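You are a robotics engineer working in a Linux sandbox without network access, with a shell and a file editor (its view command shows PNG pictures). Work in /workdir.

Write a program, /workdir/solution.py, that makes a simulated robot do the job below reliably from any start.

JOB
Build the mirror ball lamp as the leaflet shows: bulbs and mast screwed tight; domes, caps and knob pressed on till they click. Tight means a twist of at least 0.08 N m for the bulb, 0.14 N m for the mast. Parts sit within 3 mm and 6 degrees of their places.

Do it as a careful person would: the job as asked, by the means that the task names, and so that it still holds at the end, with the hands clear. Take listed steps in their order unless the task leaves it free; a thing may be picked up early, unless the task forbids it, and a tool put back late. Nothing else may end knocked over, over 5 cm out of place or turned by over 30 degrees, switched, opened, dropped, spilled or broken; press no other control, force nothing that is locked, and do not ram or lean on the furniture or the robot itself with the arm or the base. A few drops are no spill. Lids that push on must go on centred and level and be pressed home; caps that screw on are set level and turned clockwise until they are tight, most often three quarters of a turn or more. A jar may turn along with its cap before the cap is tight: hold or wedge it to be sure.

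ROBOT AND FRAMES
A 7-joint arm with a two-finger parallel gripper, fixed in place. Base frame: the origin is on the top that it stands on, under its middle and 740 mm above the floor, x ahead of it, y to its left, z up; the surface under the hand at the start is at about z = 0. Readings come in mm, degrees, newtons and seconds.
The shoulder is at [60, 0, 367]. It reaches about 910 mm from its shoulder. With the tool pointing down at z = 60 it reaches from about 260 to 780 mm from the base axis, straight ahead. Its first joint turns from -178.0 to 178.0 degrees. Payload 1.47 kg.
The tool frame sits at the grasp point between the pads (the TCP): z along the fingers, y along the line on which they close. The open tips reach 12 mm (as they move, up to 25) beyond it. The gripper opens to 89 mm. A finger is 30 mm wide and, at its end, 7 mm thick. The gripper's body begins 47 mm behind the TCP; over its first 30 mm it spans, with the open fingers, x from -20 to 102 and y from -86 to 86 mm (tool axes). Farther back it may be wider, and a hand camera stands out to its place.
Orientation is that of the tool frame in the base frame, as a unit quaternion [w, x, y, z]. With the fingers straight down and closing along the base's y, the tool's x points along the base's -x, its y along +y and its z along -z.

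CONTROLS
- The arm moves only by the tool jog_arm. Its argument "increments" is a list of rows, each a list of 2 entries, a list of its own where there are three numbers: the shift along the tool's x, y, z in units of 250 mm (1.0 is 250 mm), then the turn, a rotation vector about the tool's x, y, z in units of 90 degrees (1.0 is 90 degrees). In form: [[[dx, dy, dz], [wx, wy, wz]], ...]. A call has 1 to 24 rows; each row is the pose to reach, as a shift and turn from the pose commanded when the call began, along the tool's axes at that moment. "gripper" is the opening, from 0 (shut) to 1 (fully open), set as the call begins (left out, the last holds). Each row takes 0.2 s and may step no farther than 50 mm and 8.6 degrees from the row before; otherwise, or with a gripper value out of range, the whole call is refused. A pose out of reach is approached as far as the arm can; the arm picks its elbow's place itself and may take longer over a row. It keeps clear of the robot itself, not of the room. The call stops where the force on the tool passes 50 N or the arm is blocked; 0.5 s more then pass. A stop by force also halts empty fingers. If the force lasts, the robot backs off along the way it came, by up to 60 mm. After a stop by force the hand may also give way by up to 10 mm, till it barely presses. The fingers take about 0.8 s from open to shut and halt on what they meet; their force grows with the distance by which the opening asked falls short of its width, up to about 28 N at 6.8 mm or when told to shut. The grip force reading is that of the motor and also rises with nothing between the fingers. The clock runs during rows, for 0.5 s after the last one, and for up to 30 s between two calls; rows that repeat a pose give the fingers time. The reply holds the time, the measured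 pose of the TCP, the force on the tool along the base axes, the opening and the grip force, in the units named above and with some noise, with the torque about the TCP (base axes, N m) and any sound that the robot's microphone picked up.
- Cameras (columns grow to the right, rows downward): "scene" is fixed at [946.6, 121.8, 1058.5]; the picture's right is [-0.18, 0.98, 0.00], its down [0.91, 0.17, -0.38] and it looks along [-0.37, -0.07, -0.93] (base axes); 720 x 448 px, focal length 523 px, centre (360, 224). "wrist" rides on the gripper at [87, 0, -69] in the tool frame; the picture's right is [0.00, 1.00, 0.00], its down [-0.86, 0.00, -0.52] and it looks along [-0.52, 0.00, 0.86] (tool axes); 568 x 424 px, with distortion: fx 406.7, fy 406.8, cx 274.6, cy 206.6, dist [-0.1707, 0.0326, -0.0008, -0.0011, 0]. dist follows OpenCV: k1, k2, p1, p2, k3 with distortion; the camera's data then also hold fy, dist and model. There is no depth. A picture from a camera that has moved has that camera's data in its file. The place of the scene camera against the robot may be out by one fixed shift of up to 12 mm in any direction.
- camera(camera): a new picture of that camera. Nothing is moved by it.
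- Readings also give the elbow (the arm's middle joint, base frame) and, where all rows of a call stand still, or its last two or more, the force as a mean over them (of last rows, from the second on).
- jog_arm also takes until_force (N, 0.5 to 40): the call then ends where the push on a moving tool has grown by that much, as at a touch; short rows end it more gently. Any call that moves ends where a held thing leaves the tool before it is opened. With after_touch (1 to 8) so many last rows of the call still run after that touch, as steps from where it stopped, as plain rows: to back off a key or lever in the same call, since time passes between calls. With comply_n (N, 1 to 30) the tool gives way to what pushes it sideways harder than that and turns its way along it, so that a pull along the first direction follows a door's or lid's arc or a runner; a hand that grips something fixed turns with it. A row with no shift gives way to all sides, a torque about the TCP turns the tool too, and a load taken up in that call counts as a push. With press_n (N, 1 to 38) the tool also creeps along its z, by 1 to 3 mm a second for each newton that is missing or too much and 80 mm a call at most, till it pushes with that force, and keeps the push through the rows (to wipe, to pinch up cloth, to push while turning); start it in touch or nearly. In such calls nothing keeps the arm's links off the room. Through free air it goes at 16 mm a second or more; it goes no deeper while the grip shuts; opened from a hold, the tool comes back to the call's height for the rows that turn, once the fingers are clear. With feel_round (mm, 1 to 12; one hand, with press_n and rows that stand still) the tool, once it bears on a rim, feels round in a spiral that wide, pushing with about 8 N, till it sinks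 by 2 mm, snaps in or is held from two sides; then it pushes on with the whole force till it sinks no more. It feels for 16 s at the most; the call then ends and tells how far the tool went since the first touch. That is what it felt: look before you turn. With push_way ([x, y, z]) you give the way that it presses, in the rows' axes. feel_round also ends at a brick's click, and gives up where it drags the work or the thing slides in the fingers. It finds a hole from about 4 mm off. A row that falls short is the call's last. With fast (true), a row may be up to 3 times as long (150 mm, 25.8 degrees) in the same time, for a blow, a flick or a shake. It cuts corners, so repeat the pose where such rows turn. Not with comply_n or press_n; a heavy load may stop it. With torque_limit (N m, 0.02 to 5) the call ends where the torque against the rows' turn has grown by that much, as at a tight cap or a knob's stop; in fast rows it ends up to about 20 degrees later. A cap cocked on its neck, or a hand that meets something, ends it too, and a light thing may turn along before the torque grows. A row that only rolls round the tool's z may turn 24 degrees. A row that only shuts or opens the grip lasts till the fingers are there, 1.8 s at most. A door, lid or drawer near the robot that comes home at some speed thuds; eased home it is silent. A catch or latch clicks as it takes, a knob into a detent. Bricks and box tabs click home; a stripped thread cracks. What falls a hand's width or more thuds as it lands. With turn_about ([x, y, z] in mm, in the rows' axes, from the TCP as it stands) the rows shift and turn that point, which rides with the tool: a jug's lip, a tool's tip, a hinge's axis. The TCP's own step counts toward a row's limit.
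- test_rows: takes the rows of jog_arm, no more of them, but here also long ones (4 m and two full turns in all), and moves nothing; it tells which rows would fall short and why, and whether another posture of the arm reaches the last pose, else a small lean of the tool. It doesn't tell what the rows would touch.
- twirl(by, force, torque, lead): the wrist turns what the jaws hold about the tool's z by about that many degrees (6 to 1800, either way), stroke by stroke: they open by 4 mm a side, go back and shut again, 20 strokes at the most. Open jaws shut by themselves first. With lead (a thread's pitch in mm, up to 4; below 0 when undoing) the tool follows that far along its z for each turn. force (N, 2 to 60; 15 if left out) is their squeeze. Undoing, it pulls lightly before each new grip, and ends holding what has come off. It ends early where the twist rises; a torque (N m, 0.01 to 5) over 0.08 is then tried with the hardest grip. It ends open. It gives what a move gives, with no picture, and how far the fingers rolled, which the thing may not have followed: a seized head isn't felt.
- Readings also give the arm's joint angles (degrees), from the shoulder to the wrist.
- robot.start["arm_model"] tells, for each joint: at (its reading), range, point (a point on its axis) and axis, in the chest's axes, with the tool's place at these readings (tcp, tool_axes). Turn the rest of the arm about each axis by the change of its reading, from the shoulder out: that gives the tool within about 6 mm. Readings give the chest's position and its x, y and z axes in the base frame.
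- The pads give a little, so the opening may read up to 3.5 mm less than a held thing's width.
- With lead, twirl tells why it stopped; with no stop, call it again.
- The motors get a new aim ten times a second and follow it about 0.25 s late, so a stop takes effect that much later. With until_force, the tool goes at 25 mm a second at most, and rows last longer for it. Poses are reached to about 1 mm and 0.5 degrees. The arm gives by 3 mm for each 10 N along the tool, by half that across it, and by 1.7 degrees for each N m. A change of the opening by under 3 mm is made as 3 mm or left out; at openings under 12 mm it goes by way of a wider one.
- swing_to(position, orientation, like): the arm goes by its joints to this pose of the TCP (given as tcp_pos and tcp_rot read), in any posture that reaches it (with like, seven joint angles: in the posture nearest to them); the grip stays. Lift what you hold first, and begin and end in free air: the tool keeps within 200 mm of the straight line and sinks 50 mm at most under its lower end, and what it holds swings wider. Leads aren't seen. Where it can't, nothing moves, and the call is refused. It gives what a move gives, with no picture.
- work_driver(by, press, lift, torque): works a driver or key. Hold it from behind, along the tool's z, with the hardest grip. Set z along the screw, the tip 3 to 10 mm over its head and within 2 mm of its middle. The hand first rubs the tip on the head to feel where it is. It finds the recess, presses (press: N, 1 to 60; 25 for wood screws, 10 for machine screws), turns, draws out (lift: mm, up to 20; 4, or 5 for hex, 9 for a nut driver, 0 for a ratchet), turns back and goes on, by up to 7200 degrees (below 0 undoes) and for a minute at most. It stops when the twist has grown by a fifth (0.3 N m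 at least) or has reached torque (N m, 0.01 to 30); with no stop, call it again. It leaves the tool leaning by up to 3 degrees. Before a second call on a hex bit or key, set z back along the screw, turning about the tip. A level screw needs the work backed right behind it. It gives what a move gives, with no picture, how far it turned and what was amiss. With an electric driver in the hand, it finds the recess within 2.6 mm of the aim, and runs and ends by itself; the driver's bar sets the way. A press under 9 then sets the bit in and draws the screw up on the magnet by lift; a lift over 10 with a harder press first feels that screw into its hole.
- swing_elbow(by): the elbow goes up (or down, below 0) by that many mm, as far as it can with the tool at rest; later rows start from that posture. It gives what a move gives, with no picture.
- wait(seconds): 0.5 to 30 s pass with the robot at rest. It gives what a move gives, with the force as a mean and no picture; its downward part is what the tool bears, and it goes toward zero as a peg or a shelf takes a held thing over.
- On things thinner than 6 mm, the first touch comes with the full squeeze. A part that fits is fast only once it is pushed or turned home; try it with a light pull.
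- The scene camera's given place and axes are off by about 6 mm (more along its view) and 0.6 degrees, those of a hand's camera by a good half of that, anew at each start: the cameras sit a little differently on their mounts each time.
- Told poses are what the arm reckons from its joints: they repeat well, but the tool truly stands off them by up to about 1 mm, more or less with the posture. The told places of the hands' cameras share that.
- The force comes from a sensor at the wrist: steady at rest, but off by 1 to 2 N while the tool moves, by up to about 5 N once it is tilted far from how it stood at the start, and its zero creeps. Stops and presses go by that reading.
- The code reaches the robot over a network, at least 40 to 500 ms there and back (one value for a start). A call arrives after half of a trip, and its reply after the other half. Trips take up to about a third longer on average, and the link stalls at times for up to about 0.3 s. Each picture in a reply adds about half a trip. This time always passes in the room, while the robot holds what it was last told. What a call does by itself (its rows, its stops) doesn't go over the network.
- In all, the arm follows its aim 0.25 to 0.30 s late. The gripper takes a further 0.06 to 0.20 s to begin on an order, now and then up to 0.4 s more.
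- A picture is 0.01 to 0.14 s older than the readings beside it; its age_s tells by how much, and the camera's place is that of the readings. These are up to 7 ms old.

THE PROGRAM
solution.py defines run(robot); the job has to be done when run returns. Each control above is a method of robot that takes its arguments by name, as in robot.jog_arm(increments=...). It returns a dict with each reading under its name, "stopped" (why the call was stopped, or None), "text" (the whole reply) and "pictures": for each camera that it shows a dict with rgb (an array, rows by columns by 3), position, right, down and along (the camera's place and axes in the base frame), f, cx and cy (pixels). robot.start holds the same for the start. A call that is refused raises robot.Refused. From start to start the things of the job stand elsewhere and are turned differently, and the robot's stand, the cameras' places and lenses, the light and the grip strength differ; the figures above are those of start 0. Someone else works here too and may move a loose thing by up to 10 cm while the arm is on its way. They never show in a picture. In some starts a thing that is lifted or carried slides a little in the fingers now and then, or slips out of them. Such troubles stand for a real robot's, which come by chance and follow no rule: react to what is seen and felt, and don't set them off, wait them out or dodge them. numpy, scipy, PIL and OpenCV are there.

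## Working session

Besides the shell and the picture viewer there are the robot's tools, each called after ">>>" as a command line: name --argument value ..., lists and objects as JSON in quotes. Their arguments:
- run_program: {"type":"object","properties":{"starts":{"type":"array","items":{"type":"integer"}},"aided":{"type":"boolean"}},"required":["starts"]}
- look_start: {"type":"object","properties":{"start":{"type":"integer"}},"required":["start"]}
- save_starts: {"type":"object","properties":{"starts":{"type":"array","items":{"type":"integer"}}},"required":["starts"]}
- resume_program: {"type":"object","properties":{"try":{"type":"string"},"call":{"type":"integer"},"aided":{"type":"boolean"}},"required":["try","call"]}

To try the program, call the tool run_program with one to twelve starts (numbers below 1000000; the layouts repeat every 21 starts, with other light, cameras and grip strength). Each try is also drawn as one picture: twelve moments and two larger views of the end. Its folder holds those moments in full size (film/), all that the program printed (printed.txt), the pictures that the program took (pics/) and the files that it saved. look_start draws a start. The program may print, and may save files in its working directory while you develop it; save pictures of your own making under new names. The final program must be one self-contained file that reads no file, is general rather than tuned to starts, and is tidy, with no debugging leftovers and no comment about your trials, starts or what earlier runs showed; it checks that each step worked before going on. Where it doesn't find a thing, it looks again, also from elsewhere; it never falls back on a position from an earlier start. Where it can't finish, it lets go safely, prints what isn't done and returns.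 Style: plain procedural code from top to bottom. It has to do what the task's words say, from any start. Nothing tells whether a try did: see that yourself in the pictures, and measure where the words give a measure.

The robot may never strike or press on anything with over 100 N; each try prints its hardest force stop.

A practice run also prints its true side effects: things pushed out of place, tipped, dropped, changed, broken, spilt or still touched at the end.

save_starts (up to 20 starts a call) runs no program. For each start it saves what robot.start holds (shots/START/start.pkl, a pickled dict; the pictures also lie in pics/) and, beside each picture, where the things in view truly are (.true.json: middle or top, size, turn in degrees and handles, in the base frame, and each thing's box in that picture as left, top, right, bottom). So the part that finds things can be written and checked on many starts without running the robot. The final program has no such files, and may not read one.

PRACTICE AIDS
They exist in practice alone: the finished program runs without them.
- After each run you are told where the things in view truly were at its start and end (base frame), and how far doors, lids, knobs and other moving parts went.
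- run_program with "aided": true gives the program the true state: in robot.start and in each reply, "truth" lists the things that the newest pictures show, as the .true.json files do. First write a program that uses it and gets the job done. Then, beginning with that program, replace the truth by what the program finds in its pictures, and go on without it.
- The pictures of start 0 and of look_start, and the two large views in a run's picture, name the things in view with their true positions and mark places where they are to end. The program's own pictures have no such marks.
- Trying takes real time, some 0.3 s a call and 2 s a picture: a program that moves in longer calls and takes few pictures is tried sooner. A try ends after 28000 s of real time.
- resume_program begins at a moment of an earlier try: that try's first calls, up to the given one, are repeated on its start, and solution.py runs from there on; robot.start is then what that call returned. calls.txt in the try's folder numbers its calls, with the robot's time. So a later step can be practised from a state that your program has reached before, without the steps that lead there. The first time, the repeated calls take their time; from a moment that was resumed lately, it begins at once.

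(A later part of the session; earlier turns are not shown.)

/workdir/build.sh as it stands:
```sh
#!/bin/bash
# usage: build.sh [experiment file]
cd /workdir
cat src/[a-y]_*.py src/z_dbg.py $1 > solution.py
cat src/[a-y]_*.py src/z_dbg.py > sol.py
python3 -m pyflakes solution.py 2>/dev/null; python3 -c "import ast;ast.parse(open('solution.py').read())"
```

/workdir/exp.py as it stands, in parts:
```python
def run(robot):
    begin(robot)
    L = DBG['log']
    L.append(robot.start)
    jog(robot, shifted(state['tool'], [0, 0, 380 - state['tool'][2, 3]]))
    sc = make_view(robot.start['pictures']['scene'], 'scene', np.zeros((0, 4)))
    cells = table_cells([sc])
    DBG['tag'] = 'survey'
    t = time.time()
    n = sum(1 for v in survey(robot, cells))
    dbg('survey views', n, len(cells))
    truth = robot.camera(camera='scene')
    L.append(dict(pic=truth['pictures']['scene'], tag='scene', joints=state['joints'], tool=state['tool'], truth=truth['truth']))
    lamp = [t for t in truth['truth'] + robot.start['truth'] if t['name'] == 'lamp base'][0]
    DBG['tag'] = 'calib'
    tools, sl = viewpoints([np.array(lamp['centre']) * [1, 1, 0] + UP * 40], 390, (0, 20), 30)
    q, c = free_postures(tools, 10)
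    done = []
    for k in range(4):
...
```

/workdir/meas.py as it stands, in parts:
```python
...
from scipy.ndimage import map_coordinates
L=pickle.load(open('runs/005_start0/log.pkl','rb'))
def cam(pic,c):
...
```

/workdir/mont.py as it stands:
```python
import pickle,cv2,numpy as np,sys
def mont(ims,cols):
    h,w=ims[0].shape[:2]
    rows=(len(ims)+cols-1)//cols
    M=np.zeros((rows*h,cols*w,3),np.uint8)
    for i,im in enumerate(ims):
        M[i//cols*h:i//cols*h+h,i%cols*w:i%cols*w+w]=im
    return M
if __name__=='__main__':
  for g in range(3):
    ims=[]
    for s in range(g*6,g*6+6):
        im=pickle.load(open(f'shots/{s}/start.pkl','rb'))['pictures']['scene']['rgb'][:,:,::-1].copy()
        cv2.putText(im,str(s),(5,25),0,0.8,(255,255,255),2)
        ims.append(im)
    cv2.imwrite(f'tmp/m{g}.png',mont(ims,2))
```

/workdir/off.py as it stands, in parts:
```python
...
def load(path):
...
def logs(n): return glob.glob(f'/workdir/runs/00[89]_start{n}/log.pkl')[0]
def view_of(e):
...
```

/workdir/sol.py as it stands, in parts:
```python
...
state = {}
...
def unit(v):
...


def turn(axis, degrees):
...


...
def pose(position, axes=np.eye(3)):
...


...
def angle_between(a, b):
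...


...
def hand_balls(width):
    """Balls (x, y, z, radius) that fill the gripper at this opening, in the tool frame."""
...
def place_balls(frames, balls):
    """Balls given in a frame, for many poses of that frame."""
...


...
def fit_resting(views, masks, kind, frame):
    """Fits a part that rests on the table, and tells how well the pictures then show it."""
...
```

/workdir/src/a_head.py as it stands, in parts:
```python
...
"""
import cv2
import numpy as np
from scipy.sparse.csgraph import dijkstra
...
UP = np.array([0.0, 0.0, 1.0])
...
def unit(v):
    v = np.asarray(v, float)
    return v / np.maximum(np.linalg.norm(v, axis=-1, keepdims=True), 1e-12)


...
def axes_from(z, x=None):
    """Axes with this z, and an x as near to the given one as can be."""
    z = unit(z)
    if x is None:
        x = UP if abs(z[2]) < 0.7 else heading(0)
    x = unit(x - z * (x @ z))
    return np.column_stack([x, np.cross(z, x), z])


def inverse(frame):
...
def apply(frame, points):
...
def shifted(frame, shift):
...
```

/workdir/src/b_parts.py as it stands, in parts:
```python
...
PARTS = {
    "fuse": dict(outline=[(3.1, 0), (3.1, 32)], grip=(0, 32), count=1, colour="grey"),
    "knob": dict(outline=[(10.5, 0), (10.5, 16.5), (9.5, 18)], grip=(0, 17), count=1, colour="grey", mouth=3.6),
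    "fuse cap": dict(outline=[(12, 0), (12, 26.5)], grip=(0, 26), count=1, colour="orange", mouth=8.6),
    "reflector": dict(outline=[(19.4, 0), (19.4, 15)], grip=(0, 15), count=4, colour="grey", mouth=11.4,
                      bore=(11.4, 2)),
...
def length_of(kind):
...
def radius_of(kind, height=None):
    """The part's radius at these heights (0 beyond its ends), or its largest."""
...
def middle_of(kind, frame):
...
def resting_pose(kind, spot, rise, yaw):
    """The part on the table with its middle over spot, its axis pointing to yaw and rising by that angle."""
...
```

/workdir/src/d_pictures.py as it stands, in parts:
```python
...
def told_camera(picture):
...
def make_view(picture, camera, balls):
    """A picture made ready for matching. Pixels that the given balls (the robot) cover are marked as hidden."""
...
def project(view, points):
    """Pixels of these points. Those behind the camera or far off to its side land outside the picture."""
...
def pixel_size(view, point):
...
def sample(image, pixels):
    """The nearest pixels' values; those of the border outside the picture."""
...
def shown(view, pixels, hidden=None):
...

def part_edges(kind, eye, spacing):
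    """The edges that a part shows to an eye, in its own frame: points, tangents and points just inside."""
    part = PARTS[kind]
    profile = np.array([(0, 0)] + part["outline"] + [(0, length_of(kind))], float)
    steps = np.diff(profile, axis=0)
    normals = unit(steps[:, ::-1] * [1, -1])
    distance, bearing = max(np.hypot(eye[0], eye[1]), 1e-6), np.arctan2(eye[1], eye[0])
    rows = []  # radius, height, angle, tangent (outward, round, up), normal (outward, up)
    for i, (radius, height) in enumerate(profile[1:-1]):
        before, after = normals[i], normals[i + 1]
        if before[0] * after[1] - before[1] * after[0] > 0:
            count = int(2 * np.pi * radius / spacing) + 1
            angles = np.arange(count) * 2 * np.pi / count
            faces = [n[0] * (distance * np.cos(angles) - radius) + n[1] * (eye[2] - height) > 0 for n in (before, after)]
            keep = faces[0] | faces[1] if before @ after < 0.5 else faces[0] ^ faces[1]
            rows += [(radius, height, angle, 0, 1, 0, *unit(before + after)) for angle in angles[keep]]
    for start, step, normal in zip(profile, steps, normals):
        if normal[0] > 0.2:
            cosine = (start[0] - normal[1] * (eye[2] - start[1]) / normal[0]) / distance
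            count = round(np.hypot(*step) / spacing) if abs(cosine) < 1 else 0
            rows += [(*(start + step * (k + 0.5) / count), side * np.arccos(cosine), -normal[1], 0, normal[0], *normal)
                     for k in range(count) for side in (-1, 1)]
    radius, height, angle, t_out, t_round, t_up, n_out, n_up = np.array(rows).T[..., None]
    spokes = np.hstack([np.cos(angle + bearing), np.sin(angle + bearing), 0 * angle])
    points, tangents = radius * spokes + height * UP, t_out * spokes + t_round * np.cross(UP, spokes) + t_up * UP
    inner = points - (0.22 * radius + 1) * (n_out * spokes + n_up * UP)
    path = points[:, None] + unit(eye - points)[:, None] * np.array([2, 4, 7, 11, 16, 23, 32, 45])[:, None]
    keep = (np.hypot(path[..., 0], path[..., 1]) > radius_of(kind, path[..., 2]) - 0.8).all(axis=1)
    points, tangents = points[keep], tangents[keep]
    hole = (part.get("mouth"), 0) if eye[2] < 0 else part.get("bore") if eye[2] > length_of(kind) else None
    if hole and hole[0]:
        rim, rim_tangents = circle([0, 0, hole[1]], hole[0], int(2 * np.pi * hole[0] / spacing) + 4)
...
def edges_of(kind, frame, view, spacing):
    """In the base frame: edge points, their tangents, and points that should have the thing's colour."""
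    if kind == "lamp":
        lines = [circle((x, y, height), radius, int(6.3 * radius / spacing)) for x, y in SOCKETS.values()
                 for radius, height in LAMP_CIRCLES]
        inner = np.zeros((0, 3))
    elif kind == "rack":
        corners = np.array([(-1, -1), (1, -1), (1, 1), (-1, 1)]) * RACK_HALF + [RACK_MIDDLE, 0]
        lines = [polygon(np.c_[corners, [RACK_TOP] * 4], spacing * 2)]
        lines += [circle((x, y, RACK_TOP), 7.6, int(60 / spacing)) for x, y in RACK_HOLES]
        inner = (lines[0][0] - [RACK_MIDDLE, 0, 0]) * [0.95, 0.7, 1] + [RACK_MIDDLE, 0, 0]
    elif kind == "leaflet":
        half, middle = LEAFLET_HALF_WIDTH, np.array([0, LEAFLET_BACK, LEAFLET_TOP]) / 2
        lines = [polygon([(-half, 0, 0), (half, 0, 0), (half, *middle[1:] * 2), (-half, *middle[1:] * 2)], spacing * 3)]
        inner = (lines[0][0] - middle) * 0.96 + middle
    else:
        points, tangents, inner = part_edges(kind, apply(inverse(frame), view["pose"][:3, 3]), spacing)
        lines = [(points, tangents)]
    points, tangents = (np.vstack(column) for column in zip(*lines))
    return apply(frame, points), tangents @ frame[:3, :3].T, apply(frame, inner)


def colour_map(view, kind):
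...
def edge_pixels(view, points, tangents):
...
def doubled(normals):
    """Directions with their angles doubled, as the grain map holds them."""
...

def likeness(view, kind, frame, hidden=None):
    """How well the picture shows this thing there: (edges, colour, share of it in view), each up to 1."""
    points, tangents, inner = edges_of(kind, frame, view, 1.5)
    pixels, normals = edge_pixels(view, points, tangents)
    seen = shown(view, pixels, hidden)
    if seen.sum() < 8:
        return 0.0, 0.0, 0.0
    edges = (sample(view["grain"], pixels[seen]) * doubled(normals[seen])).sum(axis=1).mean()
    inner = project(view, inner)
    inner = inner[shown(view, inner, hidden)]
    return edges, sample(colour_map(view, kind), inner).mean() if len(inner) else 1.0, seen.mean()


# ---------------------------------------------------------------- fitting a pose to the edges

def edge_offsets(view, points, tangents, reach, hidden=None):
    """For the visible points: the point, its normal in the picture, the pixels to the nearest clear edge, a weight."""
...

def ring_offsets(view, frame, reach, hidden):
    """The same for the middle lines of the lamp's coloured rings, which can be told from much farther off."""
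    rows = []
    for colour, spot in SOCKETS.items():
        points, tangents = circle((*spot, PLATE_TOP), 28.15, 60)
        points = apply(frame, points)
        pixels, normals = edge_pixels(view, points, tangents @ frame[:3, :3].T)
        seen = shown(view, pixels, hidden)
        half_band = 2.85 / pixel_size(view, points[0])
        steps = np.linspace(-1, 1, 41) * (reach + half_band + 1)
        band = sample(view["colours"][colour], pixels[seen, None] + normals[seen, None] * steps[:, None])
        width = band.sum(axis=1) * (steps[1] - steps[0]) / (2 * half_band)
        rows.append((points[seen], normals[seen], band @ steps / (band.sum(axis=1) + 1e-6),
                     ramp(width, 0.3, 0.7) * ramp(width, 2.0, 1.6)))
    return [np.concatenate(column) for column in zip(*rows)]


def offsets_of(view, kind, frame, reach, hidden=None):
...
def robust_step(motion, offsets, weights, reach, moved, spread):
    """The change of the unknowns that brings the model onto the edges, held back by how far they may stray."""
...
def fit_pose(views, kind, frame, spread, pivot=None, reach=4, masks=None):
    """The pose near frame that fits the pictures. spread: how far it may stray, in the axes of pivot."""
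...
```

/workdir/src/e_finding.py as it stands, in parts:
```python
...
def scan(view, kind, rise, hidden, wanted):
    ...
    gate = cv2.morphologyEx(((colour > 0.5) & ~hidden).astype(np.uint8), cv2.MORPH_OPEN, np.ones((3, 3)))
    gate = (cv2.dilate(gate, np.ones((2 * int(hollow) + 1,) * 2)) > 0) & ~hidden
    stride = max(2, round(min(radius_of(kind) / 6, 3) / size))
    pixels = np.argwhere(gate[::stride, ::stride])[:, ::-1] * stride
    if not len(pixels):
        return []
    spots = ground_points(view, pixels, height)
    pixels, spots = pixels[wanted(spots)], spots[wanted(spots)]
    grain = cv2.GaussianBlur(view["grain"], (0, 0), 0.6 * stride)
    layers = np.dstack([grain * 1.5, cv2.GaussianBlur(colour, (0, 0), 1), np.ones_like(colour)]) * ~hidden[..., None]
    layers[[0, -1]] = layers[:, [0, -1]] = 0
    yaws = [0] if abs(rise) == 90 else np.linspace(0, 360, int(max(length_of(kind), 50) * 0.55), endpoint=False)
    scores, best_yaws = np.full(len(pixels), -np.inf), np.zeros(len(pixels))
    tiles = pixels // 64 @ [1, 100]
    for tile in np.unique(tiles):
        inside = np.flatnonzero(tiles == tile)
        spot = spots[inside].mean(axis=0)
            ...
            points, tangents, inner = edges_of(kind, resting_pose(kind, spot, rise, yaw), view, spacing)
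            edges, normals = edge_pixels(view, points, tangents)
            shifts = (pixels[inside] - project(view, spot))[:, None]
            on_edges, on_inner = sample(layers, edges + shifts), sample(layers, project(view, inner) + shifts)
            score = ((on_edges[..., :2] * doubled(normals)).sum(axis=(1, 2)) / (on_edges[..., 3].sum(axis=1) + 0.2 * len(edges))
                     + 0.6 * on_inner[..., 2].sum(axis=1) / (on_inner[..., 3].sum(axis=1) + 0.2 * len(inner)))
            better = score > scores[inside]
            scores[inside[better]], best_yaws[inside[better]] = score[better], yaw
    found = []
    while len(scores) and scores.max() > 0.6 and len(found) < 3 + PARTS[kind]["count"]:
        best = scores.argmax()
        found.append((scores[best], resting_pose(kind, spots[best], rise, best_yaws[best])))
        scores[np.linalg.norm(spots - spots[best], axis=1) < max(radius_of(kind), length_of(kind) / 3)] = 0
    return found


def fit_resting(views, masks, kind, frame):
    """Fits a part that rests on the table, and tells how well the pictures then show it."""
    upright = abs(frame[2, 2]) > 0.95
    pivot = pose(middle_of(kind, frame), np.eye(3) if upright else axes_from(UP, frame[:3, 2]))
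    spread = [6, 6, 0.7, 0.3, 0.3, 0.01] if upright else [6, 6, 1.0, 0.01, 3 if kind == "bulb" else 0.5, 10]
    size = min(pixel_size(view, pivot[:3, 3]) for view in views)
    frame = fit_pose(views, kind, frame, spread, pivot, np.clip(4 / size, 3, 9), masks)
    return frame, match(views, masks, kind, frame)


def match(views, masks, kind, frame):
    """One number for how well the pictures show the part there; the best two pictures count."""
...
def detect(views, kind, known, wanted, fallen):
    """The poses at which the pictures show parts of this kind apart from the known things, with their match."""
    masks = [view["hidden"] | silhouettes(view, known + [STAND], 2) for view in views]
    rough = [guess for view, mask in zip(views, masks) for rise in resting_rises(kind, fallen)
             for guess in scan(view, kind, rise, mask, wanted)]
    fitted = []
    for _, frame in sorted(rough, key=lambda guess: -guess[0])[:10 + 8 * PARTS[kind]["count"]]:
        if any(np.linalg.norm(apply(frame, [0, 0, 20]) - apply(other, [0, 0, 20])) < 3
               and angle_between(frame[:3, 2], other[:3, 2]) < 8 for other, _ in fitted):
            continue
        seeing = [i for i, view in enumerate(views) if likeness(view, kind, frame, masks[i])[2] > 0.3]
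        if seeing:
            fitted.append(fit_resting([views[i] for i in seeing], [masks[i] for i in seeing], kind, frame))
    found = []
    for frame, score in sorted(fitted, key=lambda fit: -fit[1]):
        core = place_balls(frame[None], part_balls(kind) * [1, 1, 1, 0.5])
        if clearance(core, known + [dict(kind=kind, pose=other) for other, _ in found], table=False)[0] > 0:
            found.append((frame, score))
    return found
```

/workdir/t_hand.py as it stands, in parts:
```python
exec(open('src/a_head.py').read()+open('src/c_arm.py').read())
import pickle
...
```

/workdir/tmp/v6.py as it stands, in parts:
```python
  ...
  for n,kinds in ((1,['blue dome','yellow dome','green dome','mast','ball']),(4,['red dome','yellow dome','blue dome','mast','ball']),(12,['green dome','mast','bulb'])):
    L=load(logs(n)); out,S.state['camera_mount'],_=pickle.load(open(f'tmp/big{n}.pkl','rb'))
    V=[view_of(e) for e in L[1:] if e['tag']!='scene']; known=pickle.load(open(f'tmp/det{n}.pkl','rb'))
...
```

View /workdir/tmp/o.png

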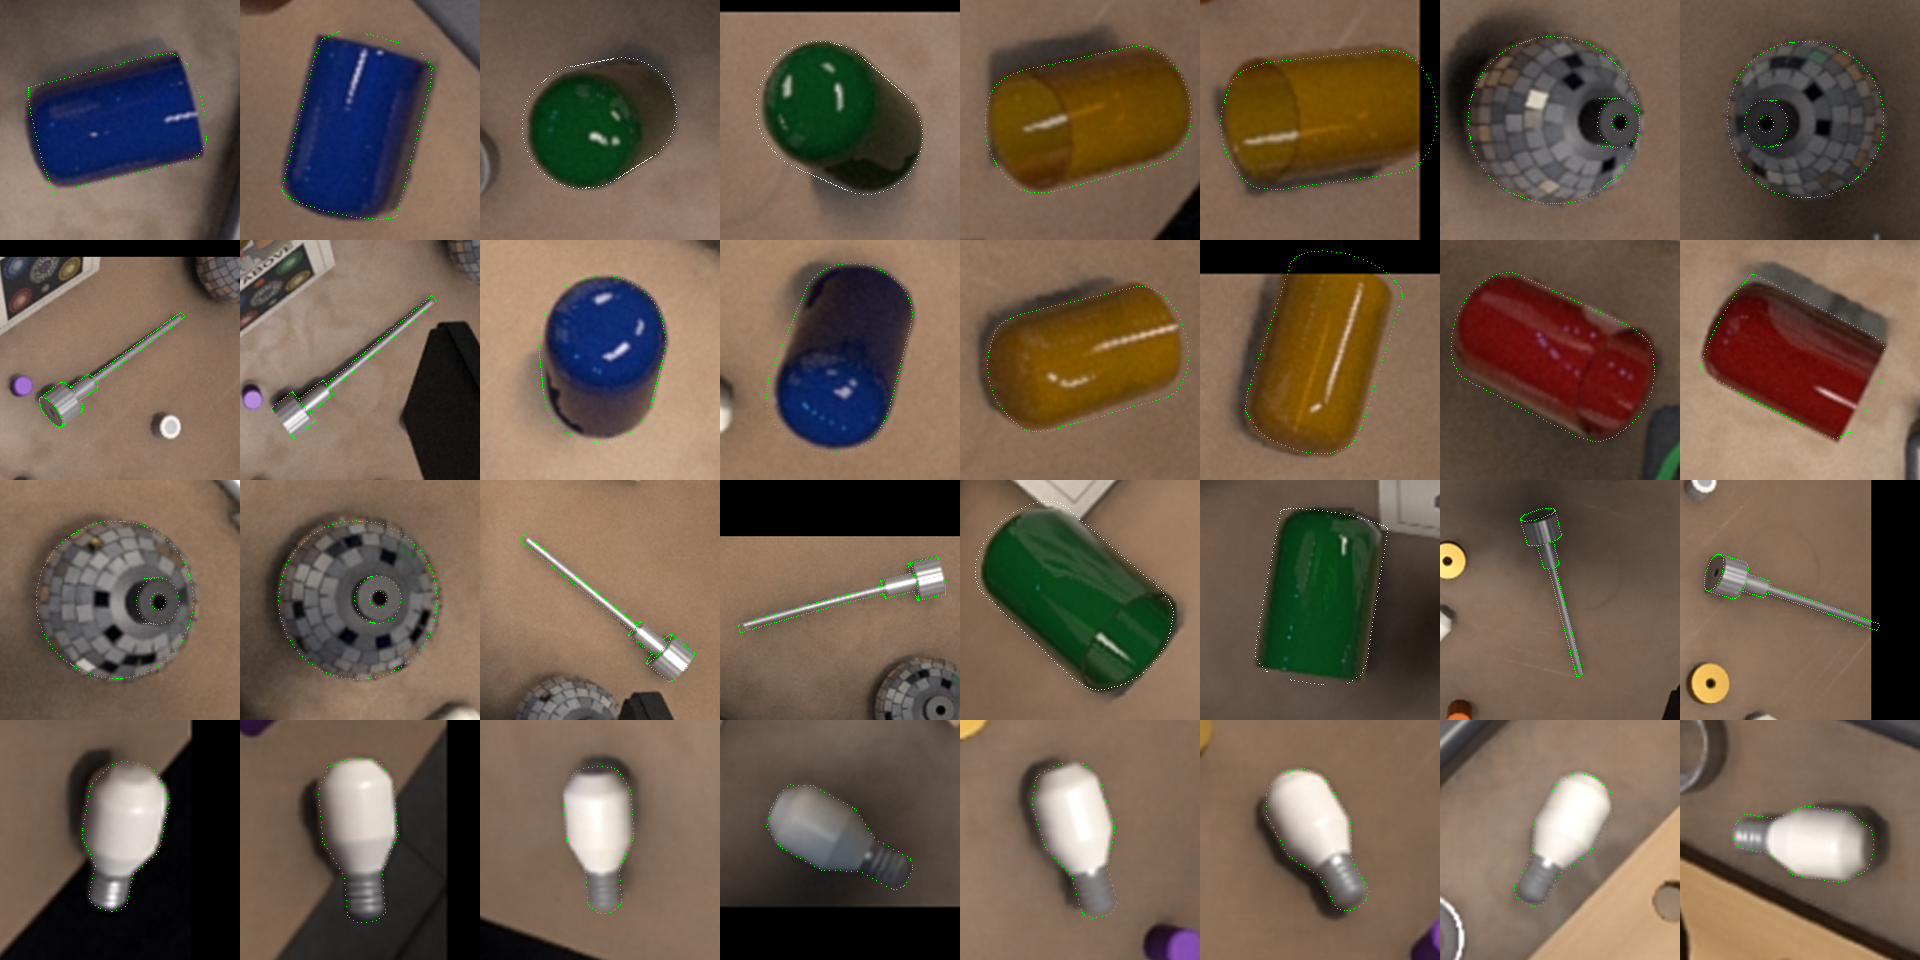

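```bash
cd /workdir && cat > tmp/v7.py <<'E'
import sys; sys.path.insert(0,'.')
from off import *
L=load(logs(0)); out,S.state['camera_mount'],_=pickle.load(open(f'tmp/big0.pkl','rb')); known=pickle.load(open(f'tmp/det0.pkl','rb'))
C=pickle.load(open('runs/005_start0/log.pkl','rb'))
print([c['name'] for c in C])
def side(v,kind,T,sc=6,out=(420,560)):
    eye=v['pose'][:3,3]; z=T[:3,2]; x=S.unit(np.cross(z,eye-S.middle_of(kind,T)))
    us,vs=np.meshgrid((np.arange(out[0])-out[0]/2)/sc,(out[1]-40-np.arange(out[1]))/sc)
    p=S.project(v,T[:3,3]+us[...,None]*x+vs[...,None]*z).astype(np.float32)
    im=cv2.remap(v['rgb'][:,:,::-1].copy(),p[...,0],p[...,1],cv2.INTER_CUBIC)
    im=np.clip(im*1.4,0,255).astype(np.uint8)
    o=np.array(S.PARTS[kind]['outline'],float); o=np.vstack([o*[-1,1],o[::-1]])
    cv2.polylines(im,[np.rint(np.c_[o[:,0]*sc+out[0]/2,out[1]-40-o[:,1]*sc]).astype(np.int32)],True,(255,255,255),1)
    cv2.putText(im,'%.0f'%S.angle_between(z,eye-T[:3,3]),(5,20),0,.6,(255,255,255))
    return im
ims=[]
for c in C:
    v=S.make_view(c['pic'],'wrist',np.zeros((0,4)))
    for t in known:
        if ('dome' in t['kind'] and t['kind'].split()[0] in c['name']) :
            T=t['pose']; best=max((S.fit_resting([v],[None],t['kind'],W) for W in (T,T@S.pose([0,0,75],S.turn([1,0,0],180)))),key=lambda f:f[1])
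            ims.append(side(v,t['kind'],best[0]))
cv2.imwrite('tmp/o.png',mont(ims[:8],4))
E
python3 tmp/v7.py
```

```text
['base', 'base', 'base', 'base', 'base', 'base', 'base', 'base', 'base', 'fuse', 'fuse', 'fuse', 'collar', 'collar', 'collar', 'ball', 'ball', 'ball', 'mast', 'mast', 'mast', 'caps', 'caps', 'bulb', 'bulb', 'bulb', 'refl', 'refl', 'refl', 'dome', 'dome', 'dome']Traceback (most recent call last):
  File "/workdir/tmp/v7.py", line 23, in <module>
    cv2.imwrite('tmp/o.png',mont(ims[:8],4))
                            ~~~~^^^^^^^^^^^
  File "/workdir/mont.py", line 3, in mont
    h,w=ims[0].shape[:2]
        ~~~^^^
IndexError: list index out of range
```

View /workdir/tmp/o.png

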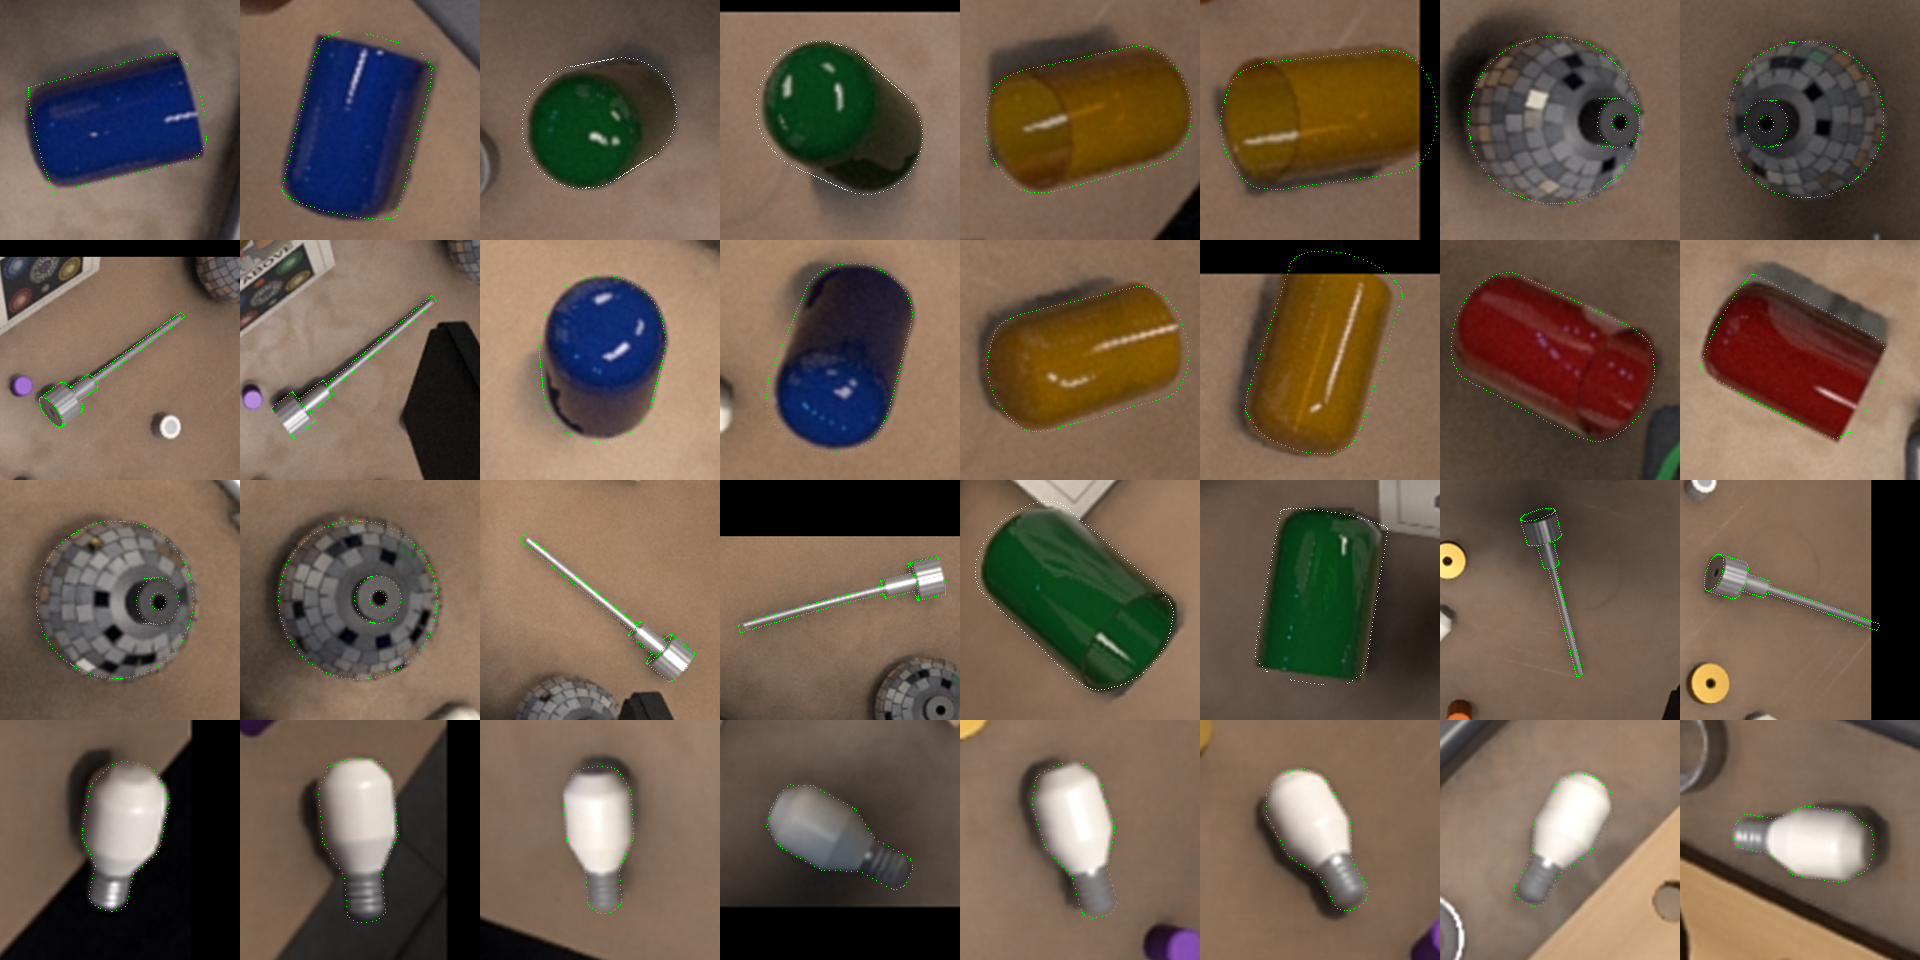

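```bash
cd /workdir && python3 - <<'E'
p='src/d_pictures.py'; s=open(p).read()
s=s.replace('''def part_edges(kind, eye, spacing):
    """The edges that a part shows to an eye, in its own frame: points, tangents and points just inside."""
    part = PARTS[kind]
''','''@functools.cache
def part_edges(kind, slant, distance, spacing):
    """The edges that a part shows, in its own frame: points, tangents and points just inside.

    The eye is on the side of x, at this distance from the part's middle and this angle from its axis.
    """
    part, eye = PARTS[kind], turn([0, 1, 0], slant) @ UP * distance + UP * length_of(kind) / 2
''')
s=s.replace('''    distance, bearing = max(np.hypot(eye[0], eye[1]), 1e-6), np.arctan2(eye[1], eye[0])
''','''    distance = max(eye[0], 1e-6)
''')
s=s.replace('np.cos(angle + bearing), np.sin(angle + bearing)','np.cos(angle), np.sin(angle)')
s=s.replace('''        points, tangents, inner = part_edges(kind, apply(inverse(frame), view["pose"][:3, 3]), spacing)
        lines = [(points, tangents)]
''','''        x, y, z = (view["pose"][:3, 3] - middle_of(kind, frame)) @ frame[:3, :3]
        side = max(math.hypot(x, y), 1e-9)
        slant, distance = math.degrees(math.atan2(side, z)), math.hypot(side, z)
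        points, tangents, inner = part_edges(kind, 2 * round(slant / 2), 1.07 ** round(math.log(distance, 1.07)), spacing)
        frame = frame @ pose([0, 0, 0], [[x / side, -y / side, 0], [y / side, x / side, 0], [0, 0, 1]])
        lines = [(points, tangents)]
''')
i=s.index('def likeness('); j=s.index('# ---------------------------------------------------------------- fitting a pose')
s=s[:i]+s[j:]
s=s.replace('''def ring_offsets(''','''def likeness(view, kind, frame, hidden=None):
    """How well the picture shows this thing there: (edges, colour, share of it in view), each up to 1."""
    points, tangents, inner = edges_of(kind, frame, view, 1.5)
    _, _, offsets, weights = edge_offsets(view, points, tangents, 2.5, hidden)
    if len(offsets) < 8:
        return 0.0, 0.0, 0.0
    slack = 0.8 + 0.3 / pixel_size(view, frame[:3, 3])
    inner = project(view, inner)
    inner = inner[shown(view, inner, hidden)]
    return (np.mean(weights * np.exp(-0.5 * (offsets / slack) ** 2)),
            sample(colour_map(view, kind), inner).mean() if len(inner) else 1.0, len(offsets) / len(points))


def ring_offsets(''')
open(p,'w').write(s)
p='src/a_head.py'; s=open(p).read()
s=s.replace('import cv2\n','import functools\nimport math\n\nimport cv2\n',1)
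s=s.replace('''    return v / np.maximum(np.linalg.norm(v, axis=-1, keepdims=True), 1e-12)''','''    return v / np.sqrt((v * v).sum(axis=-1, keepdims=True) + 1e-24)''')
s=s.replace('''    return np.column_stack([x, np.cross(z, x), z])''','''    return np.array([x, z[[1, 2, 0]] * x[[2, 0, 1]] - z[[2, 0, 1]] * x[[1, 2, 0]], z]).T''')
open(p,'w').write(s)
p='src/e_finding.py'; s=open(p).read()
i=s.index('    grain = cv2.GaussianBlur(view["grain"]'); j=s.index('    found = []\n    while len(scores)')
s=s[:i]+'''    layers = [*np.moveaxis(cv2.GaussianBlur(view["grain"], (0, 0), 0.6 * stride), 2, 0), cv2.blur(colour, (3, 3)), 1]
    border = 250
    across, slanting, colour, visible = (np.pad(layer * ~hidden, border).astype(np.float32).ravel() for layer in layers)
    place = np.array([1, hidden.shape[1] + 2 * border])  # From a pixel to its place in these flat layers.
    yaws = [0] if abs(rise) == 90 else np.linspace(0, 360, int(max(length_of(kind), 44) * 0.55), endpoint=False)
    frames = [resting_pose(kind, (0, 0), rise, yaw) for yaw in yaws]
    scores, best_yaws = np.full(len(pixels), -np.inf), np.zeros(len(pixels))
    tiles = pixels // 96 @ [1, 100]
    for tile in np.unique(tiles):
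        inside = np.flatnonzero(tiles == tile)
        spot, starts = spots[inside].mean(axis=0), (pixels[inside, None] + border) @ place
        middle = project(view, spot)
        for yaw, frame in zip(yaws, frames):
            spacing = (length_of(kind) + 2 * radius_of(kind)) / 22
            points, tangents, inner = edges_of(kind, shifted(frame, spot * [1, 1, 0]), view, spacing)
            edges, normals = edge_pixels(view, points, tangents)
            edges, inner = (starts + np.rint(part - middle).astype(int).clip(-border, border) @ place
                            for part in (edges, project(view, inner[::2])))
            along = across[edges] @ doubled(normals)[:, 0] + slanting[edges] @ doubled(normals)[:, 1]
            score = (1.5 * along / (visible[edges].sum(axis=1) + 0.2 * len(points))
                     + 0.6 * colour[inner].sum(axis=1) / (visible[inner].sum(axis=1) + 0.1 * len(points)))
            better = score > scores[inside]
            scores[inside[better]], best_yaws[inside[better]] = score[better], yaw
'''+s[j:]
s=s.replace('''    frame = fit_pose(views, kind, frame, spread, pivot, np.clip(4 / size, 3, 9), masks)
    return frame, match(views, masks, kind, frame)
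''','''    ways = [frame]
    if abs(frame[2, 2]) < 0.03 and kind != "bulb":
        ways.append(frame @ pose([0, 0, length_of(kind)], turn([1, 0, 0], 180)))
    ways = [fit_pose(views, kind, way, spread, pivot, np.clip(4 / size, 3, 9), masks) for way in ways]
    return max([(way, match(views, masks, kind, way)) for way in ways], key=lambda fit: fit[1])
''')
i=s.index('    fitted = []\n'); j=s.index('    found = []\n    for frame, score in sorted(fitted')
s=s[:i]+'''    fitted, tried = [], []
    for _, frame in sorted(rough, key=lambda guess: -guess[0]):
        if len(tried) < 3 + 3 * PARTS[kind]["count"] and not any(
                np.linalg.norm(middle_of(kind, frame) - middle_of(kind, other)) < 6
                and angle_between(frame[:3, 2], other[:3, 2]) < 20 for other in tried):
            tried.append(frame)
            seeing = sorted(zip(views, masks), key=lambda pair: -share_in_view(*pair, kind, frame))[:3]
            seeing = [pair for pair in seeing if share_in_view(*pair, kind, frame) > 0.3]
            fitted += [fit_resting(*zip(*seeing), kind, frame)] if seeing else []
'''+s[j:]
s=s.replace('''def fit_resting(''','''def share_in_view(view, hidden, kind, frame):
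    return shown(view, project(view, edges_of(kind, frame, view, 1.5)[0]), hidden).mean()


def fit_resting(''')
open(p,'w').write(s)
E
./build.sh exp.py
cat > t_shape.py <<'E'
from off import *
NAMES={'mirror ball':'ball','speed knob':'knob','tip cap':'top cap'}
data=[]
for n in (0,1,2,3,4,12,13,16):
    L=load(logs(n)); out,S.state['camera_mount'],_=pickle.load(open(f'tmp/big{n}.pkl','rb')); known=pickle.load(open(f'tmp/det{n}.pkl','rb'))
    V=[view_of(e) for e in L[1:] if e['tag']!='scene']
    if n==0: V+=[S.make_view(c['pic'],'wrist',S.place_balls((S.told_camera(c['pic'])@S.inverse(S.state['told_mount']))[None],S.hand_balls(88.9))[0]) for c in pickle.load(open('runs/005_start0/log.pkl','rb'))[9:]]
    for t in known[3:]:
        if not t['kind'].endswith(sys.argv[1]): continue
        vs=[v for v in V if S.share_in_view(v,None,t['kind'],t['pose'])>.8 and S.likeness(v,t['kind'],t['pose'])[1]>.4]
        vs=[{k:(v[k] if k!='colours' else {S.PARTS[t['kind']]['colour']:v[k][S.PARTS[t['kind']]['colour']]}) for k in v} for v in vs]
        if len(vs)>=2: data.append([t['kind'],t['pose'],vs])
kinds={d[0] for d in data}; kind=data[0][0]
O=np.array(eval(sys.argv[2]) if len(sys.argv)>2 else S.PARTS[kind]['outline'],float)
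for it in range(6):
    for k in kinds: S.PARTS[k]['outline']=[tuple(x) for x in O]
    S.part_edges.cache_clear(); J=[];o=[];w=[];sc=[]
    for d in data:
        k,T,vs=d; T,s=S.fit_resting(vs,[None]*len(vs),k,T); d[1]=T; sc.append(s)
        for v in vs:
            p,nr,off,wt=S.offsets_of(v,k,T,3); loc=S.apply(S.inverse(T),p); rz=np.c_[np.hypot(loc[:,0],loc[:,1]),loc[:,2]]
            sp=S.unit(loc*[1,1,0])@T[:3,:3].T
            jr,jz=[((S.project(v,p+.1*dd)-S.project(v,p))*nr).sum(1)/.1 for dd in(sp,T[:3,2])]
            sd=np.diff(O,axis=0); of=rz[:,None]-O[:-1]; al=np.clip((of*sd).sum(2)/(sd**2).sum(1),0,1); di=np.linalg.norm(of-al[...,None]*sd,axis=2); i=di.argmin(1); a=al[np.arange(len(i)),i]
            W=np.zeros((len(i),len(O))); W[np.arange(len(i)),i]=1-a; W[np.arange(len(i)),i+1]+=a
            J.append(np.c_[W*jr[:,None],W*jz[:,None]]); o.append(off); w.append(wt*(di.min(1)<.2))
    J=np.vstack(J);o=np.concatenate(o);w=np.concatenate(w)
    st=S.robust_step(J,o,w,4,np.zeros(J.shape[1]),np.full(J.shape[1],.25))
    O=O+st.reshape(2,-1).T; O[:,1]-=O[0,1]
print(sys.argv[1],len(data),O.round(1).tolist(),'score',np.round(np.mean(sc),2),np.round(min(sc),2))
E
python3 t_shape.py dome '[(24.7,0),(24.7,30),(24.7,59),(23,66),(17,71),(8,73.5)]' & (for k in bulb mast ball; do python3 t_shape.py $k; done); wait;  (for k in reflector knob; do python3 t_shape.py $k; done) & (for k in 'fuse cap' collar 'top cap'; do python3 t_shape.py "$k"; done); wait
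```

```text
bulb 31 [[3.4, 0.0], [5.5, 1.5], [6.4, 15.1], [12.6, 28.9], [12.4, 48.0], [7.6, 54.2], [3.6, 56.0]] score 0.88 0.78
dome 30 [[24.4, 0.0], [24.2, 30.3], [24.0, 59.8], [22.6, 66.4], [17.8, 71.6], [8.9, 73.8]] score 0.86 0.63
mast 8 [[14.9, 0.0], [14.3, 20.0], [6.6, 21.3], [6.4, 43.7], [1.9, 45.8], [1.7, 161.4]] score 0.77 0.73
ball 8 [[12.0, 0.0], [20.1, 3.9], [32.9, 14.7], [38.6, 27.4], [39.4, 37.8], [38.6, 47.3], [32.4, 60.5], [20.4, 71.5], [9.6, 75.0], [9.8, 89.9]] score 0.69 0.6
fuse cap 8 [[11.3, 0.0], [12.1, 26.4]] score 0.95 0.84
reflector 29 [[18.1, 0.0], [20.1, 16.4]] score 0.85 0.76
collar 8 [[15.2, 0.0], [15.8, 12.4]] score 0.93 0.91
knob 8 [[10.2, 0.0], [10.5, 18.8], [9.8, 19.6]] score 0.84 0.81
top cap 8 [[7.4, 0.0], [7.9, 17.1], [7.0, 18.3]] score 0.97 0.93
```

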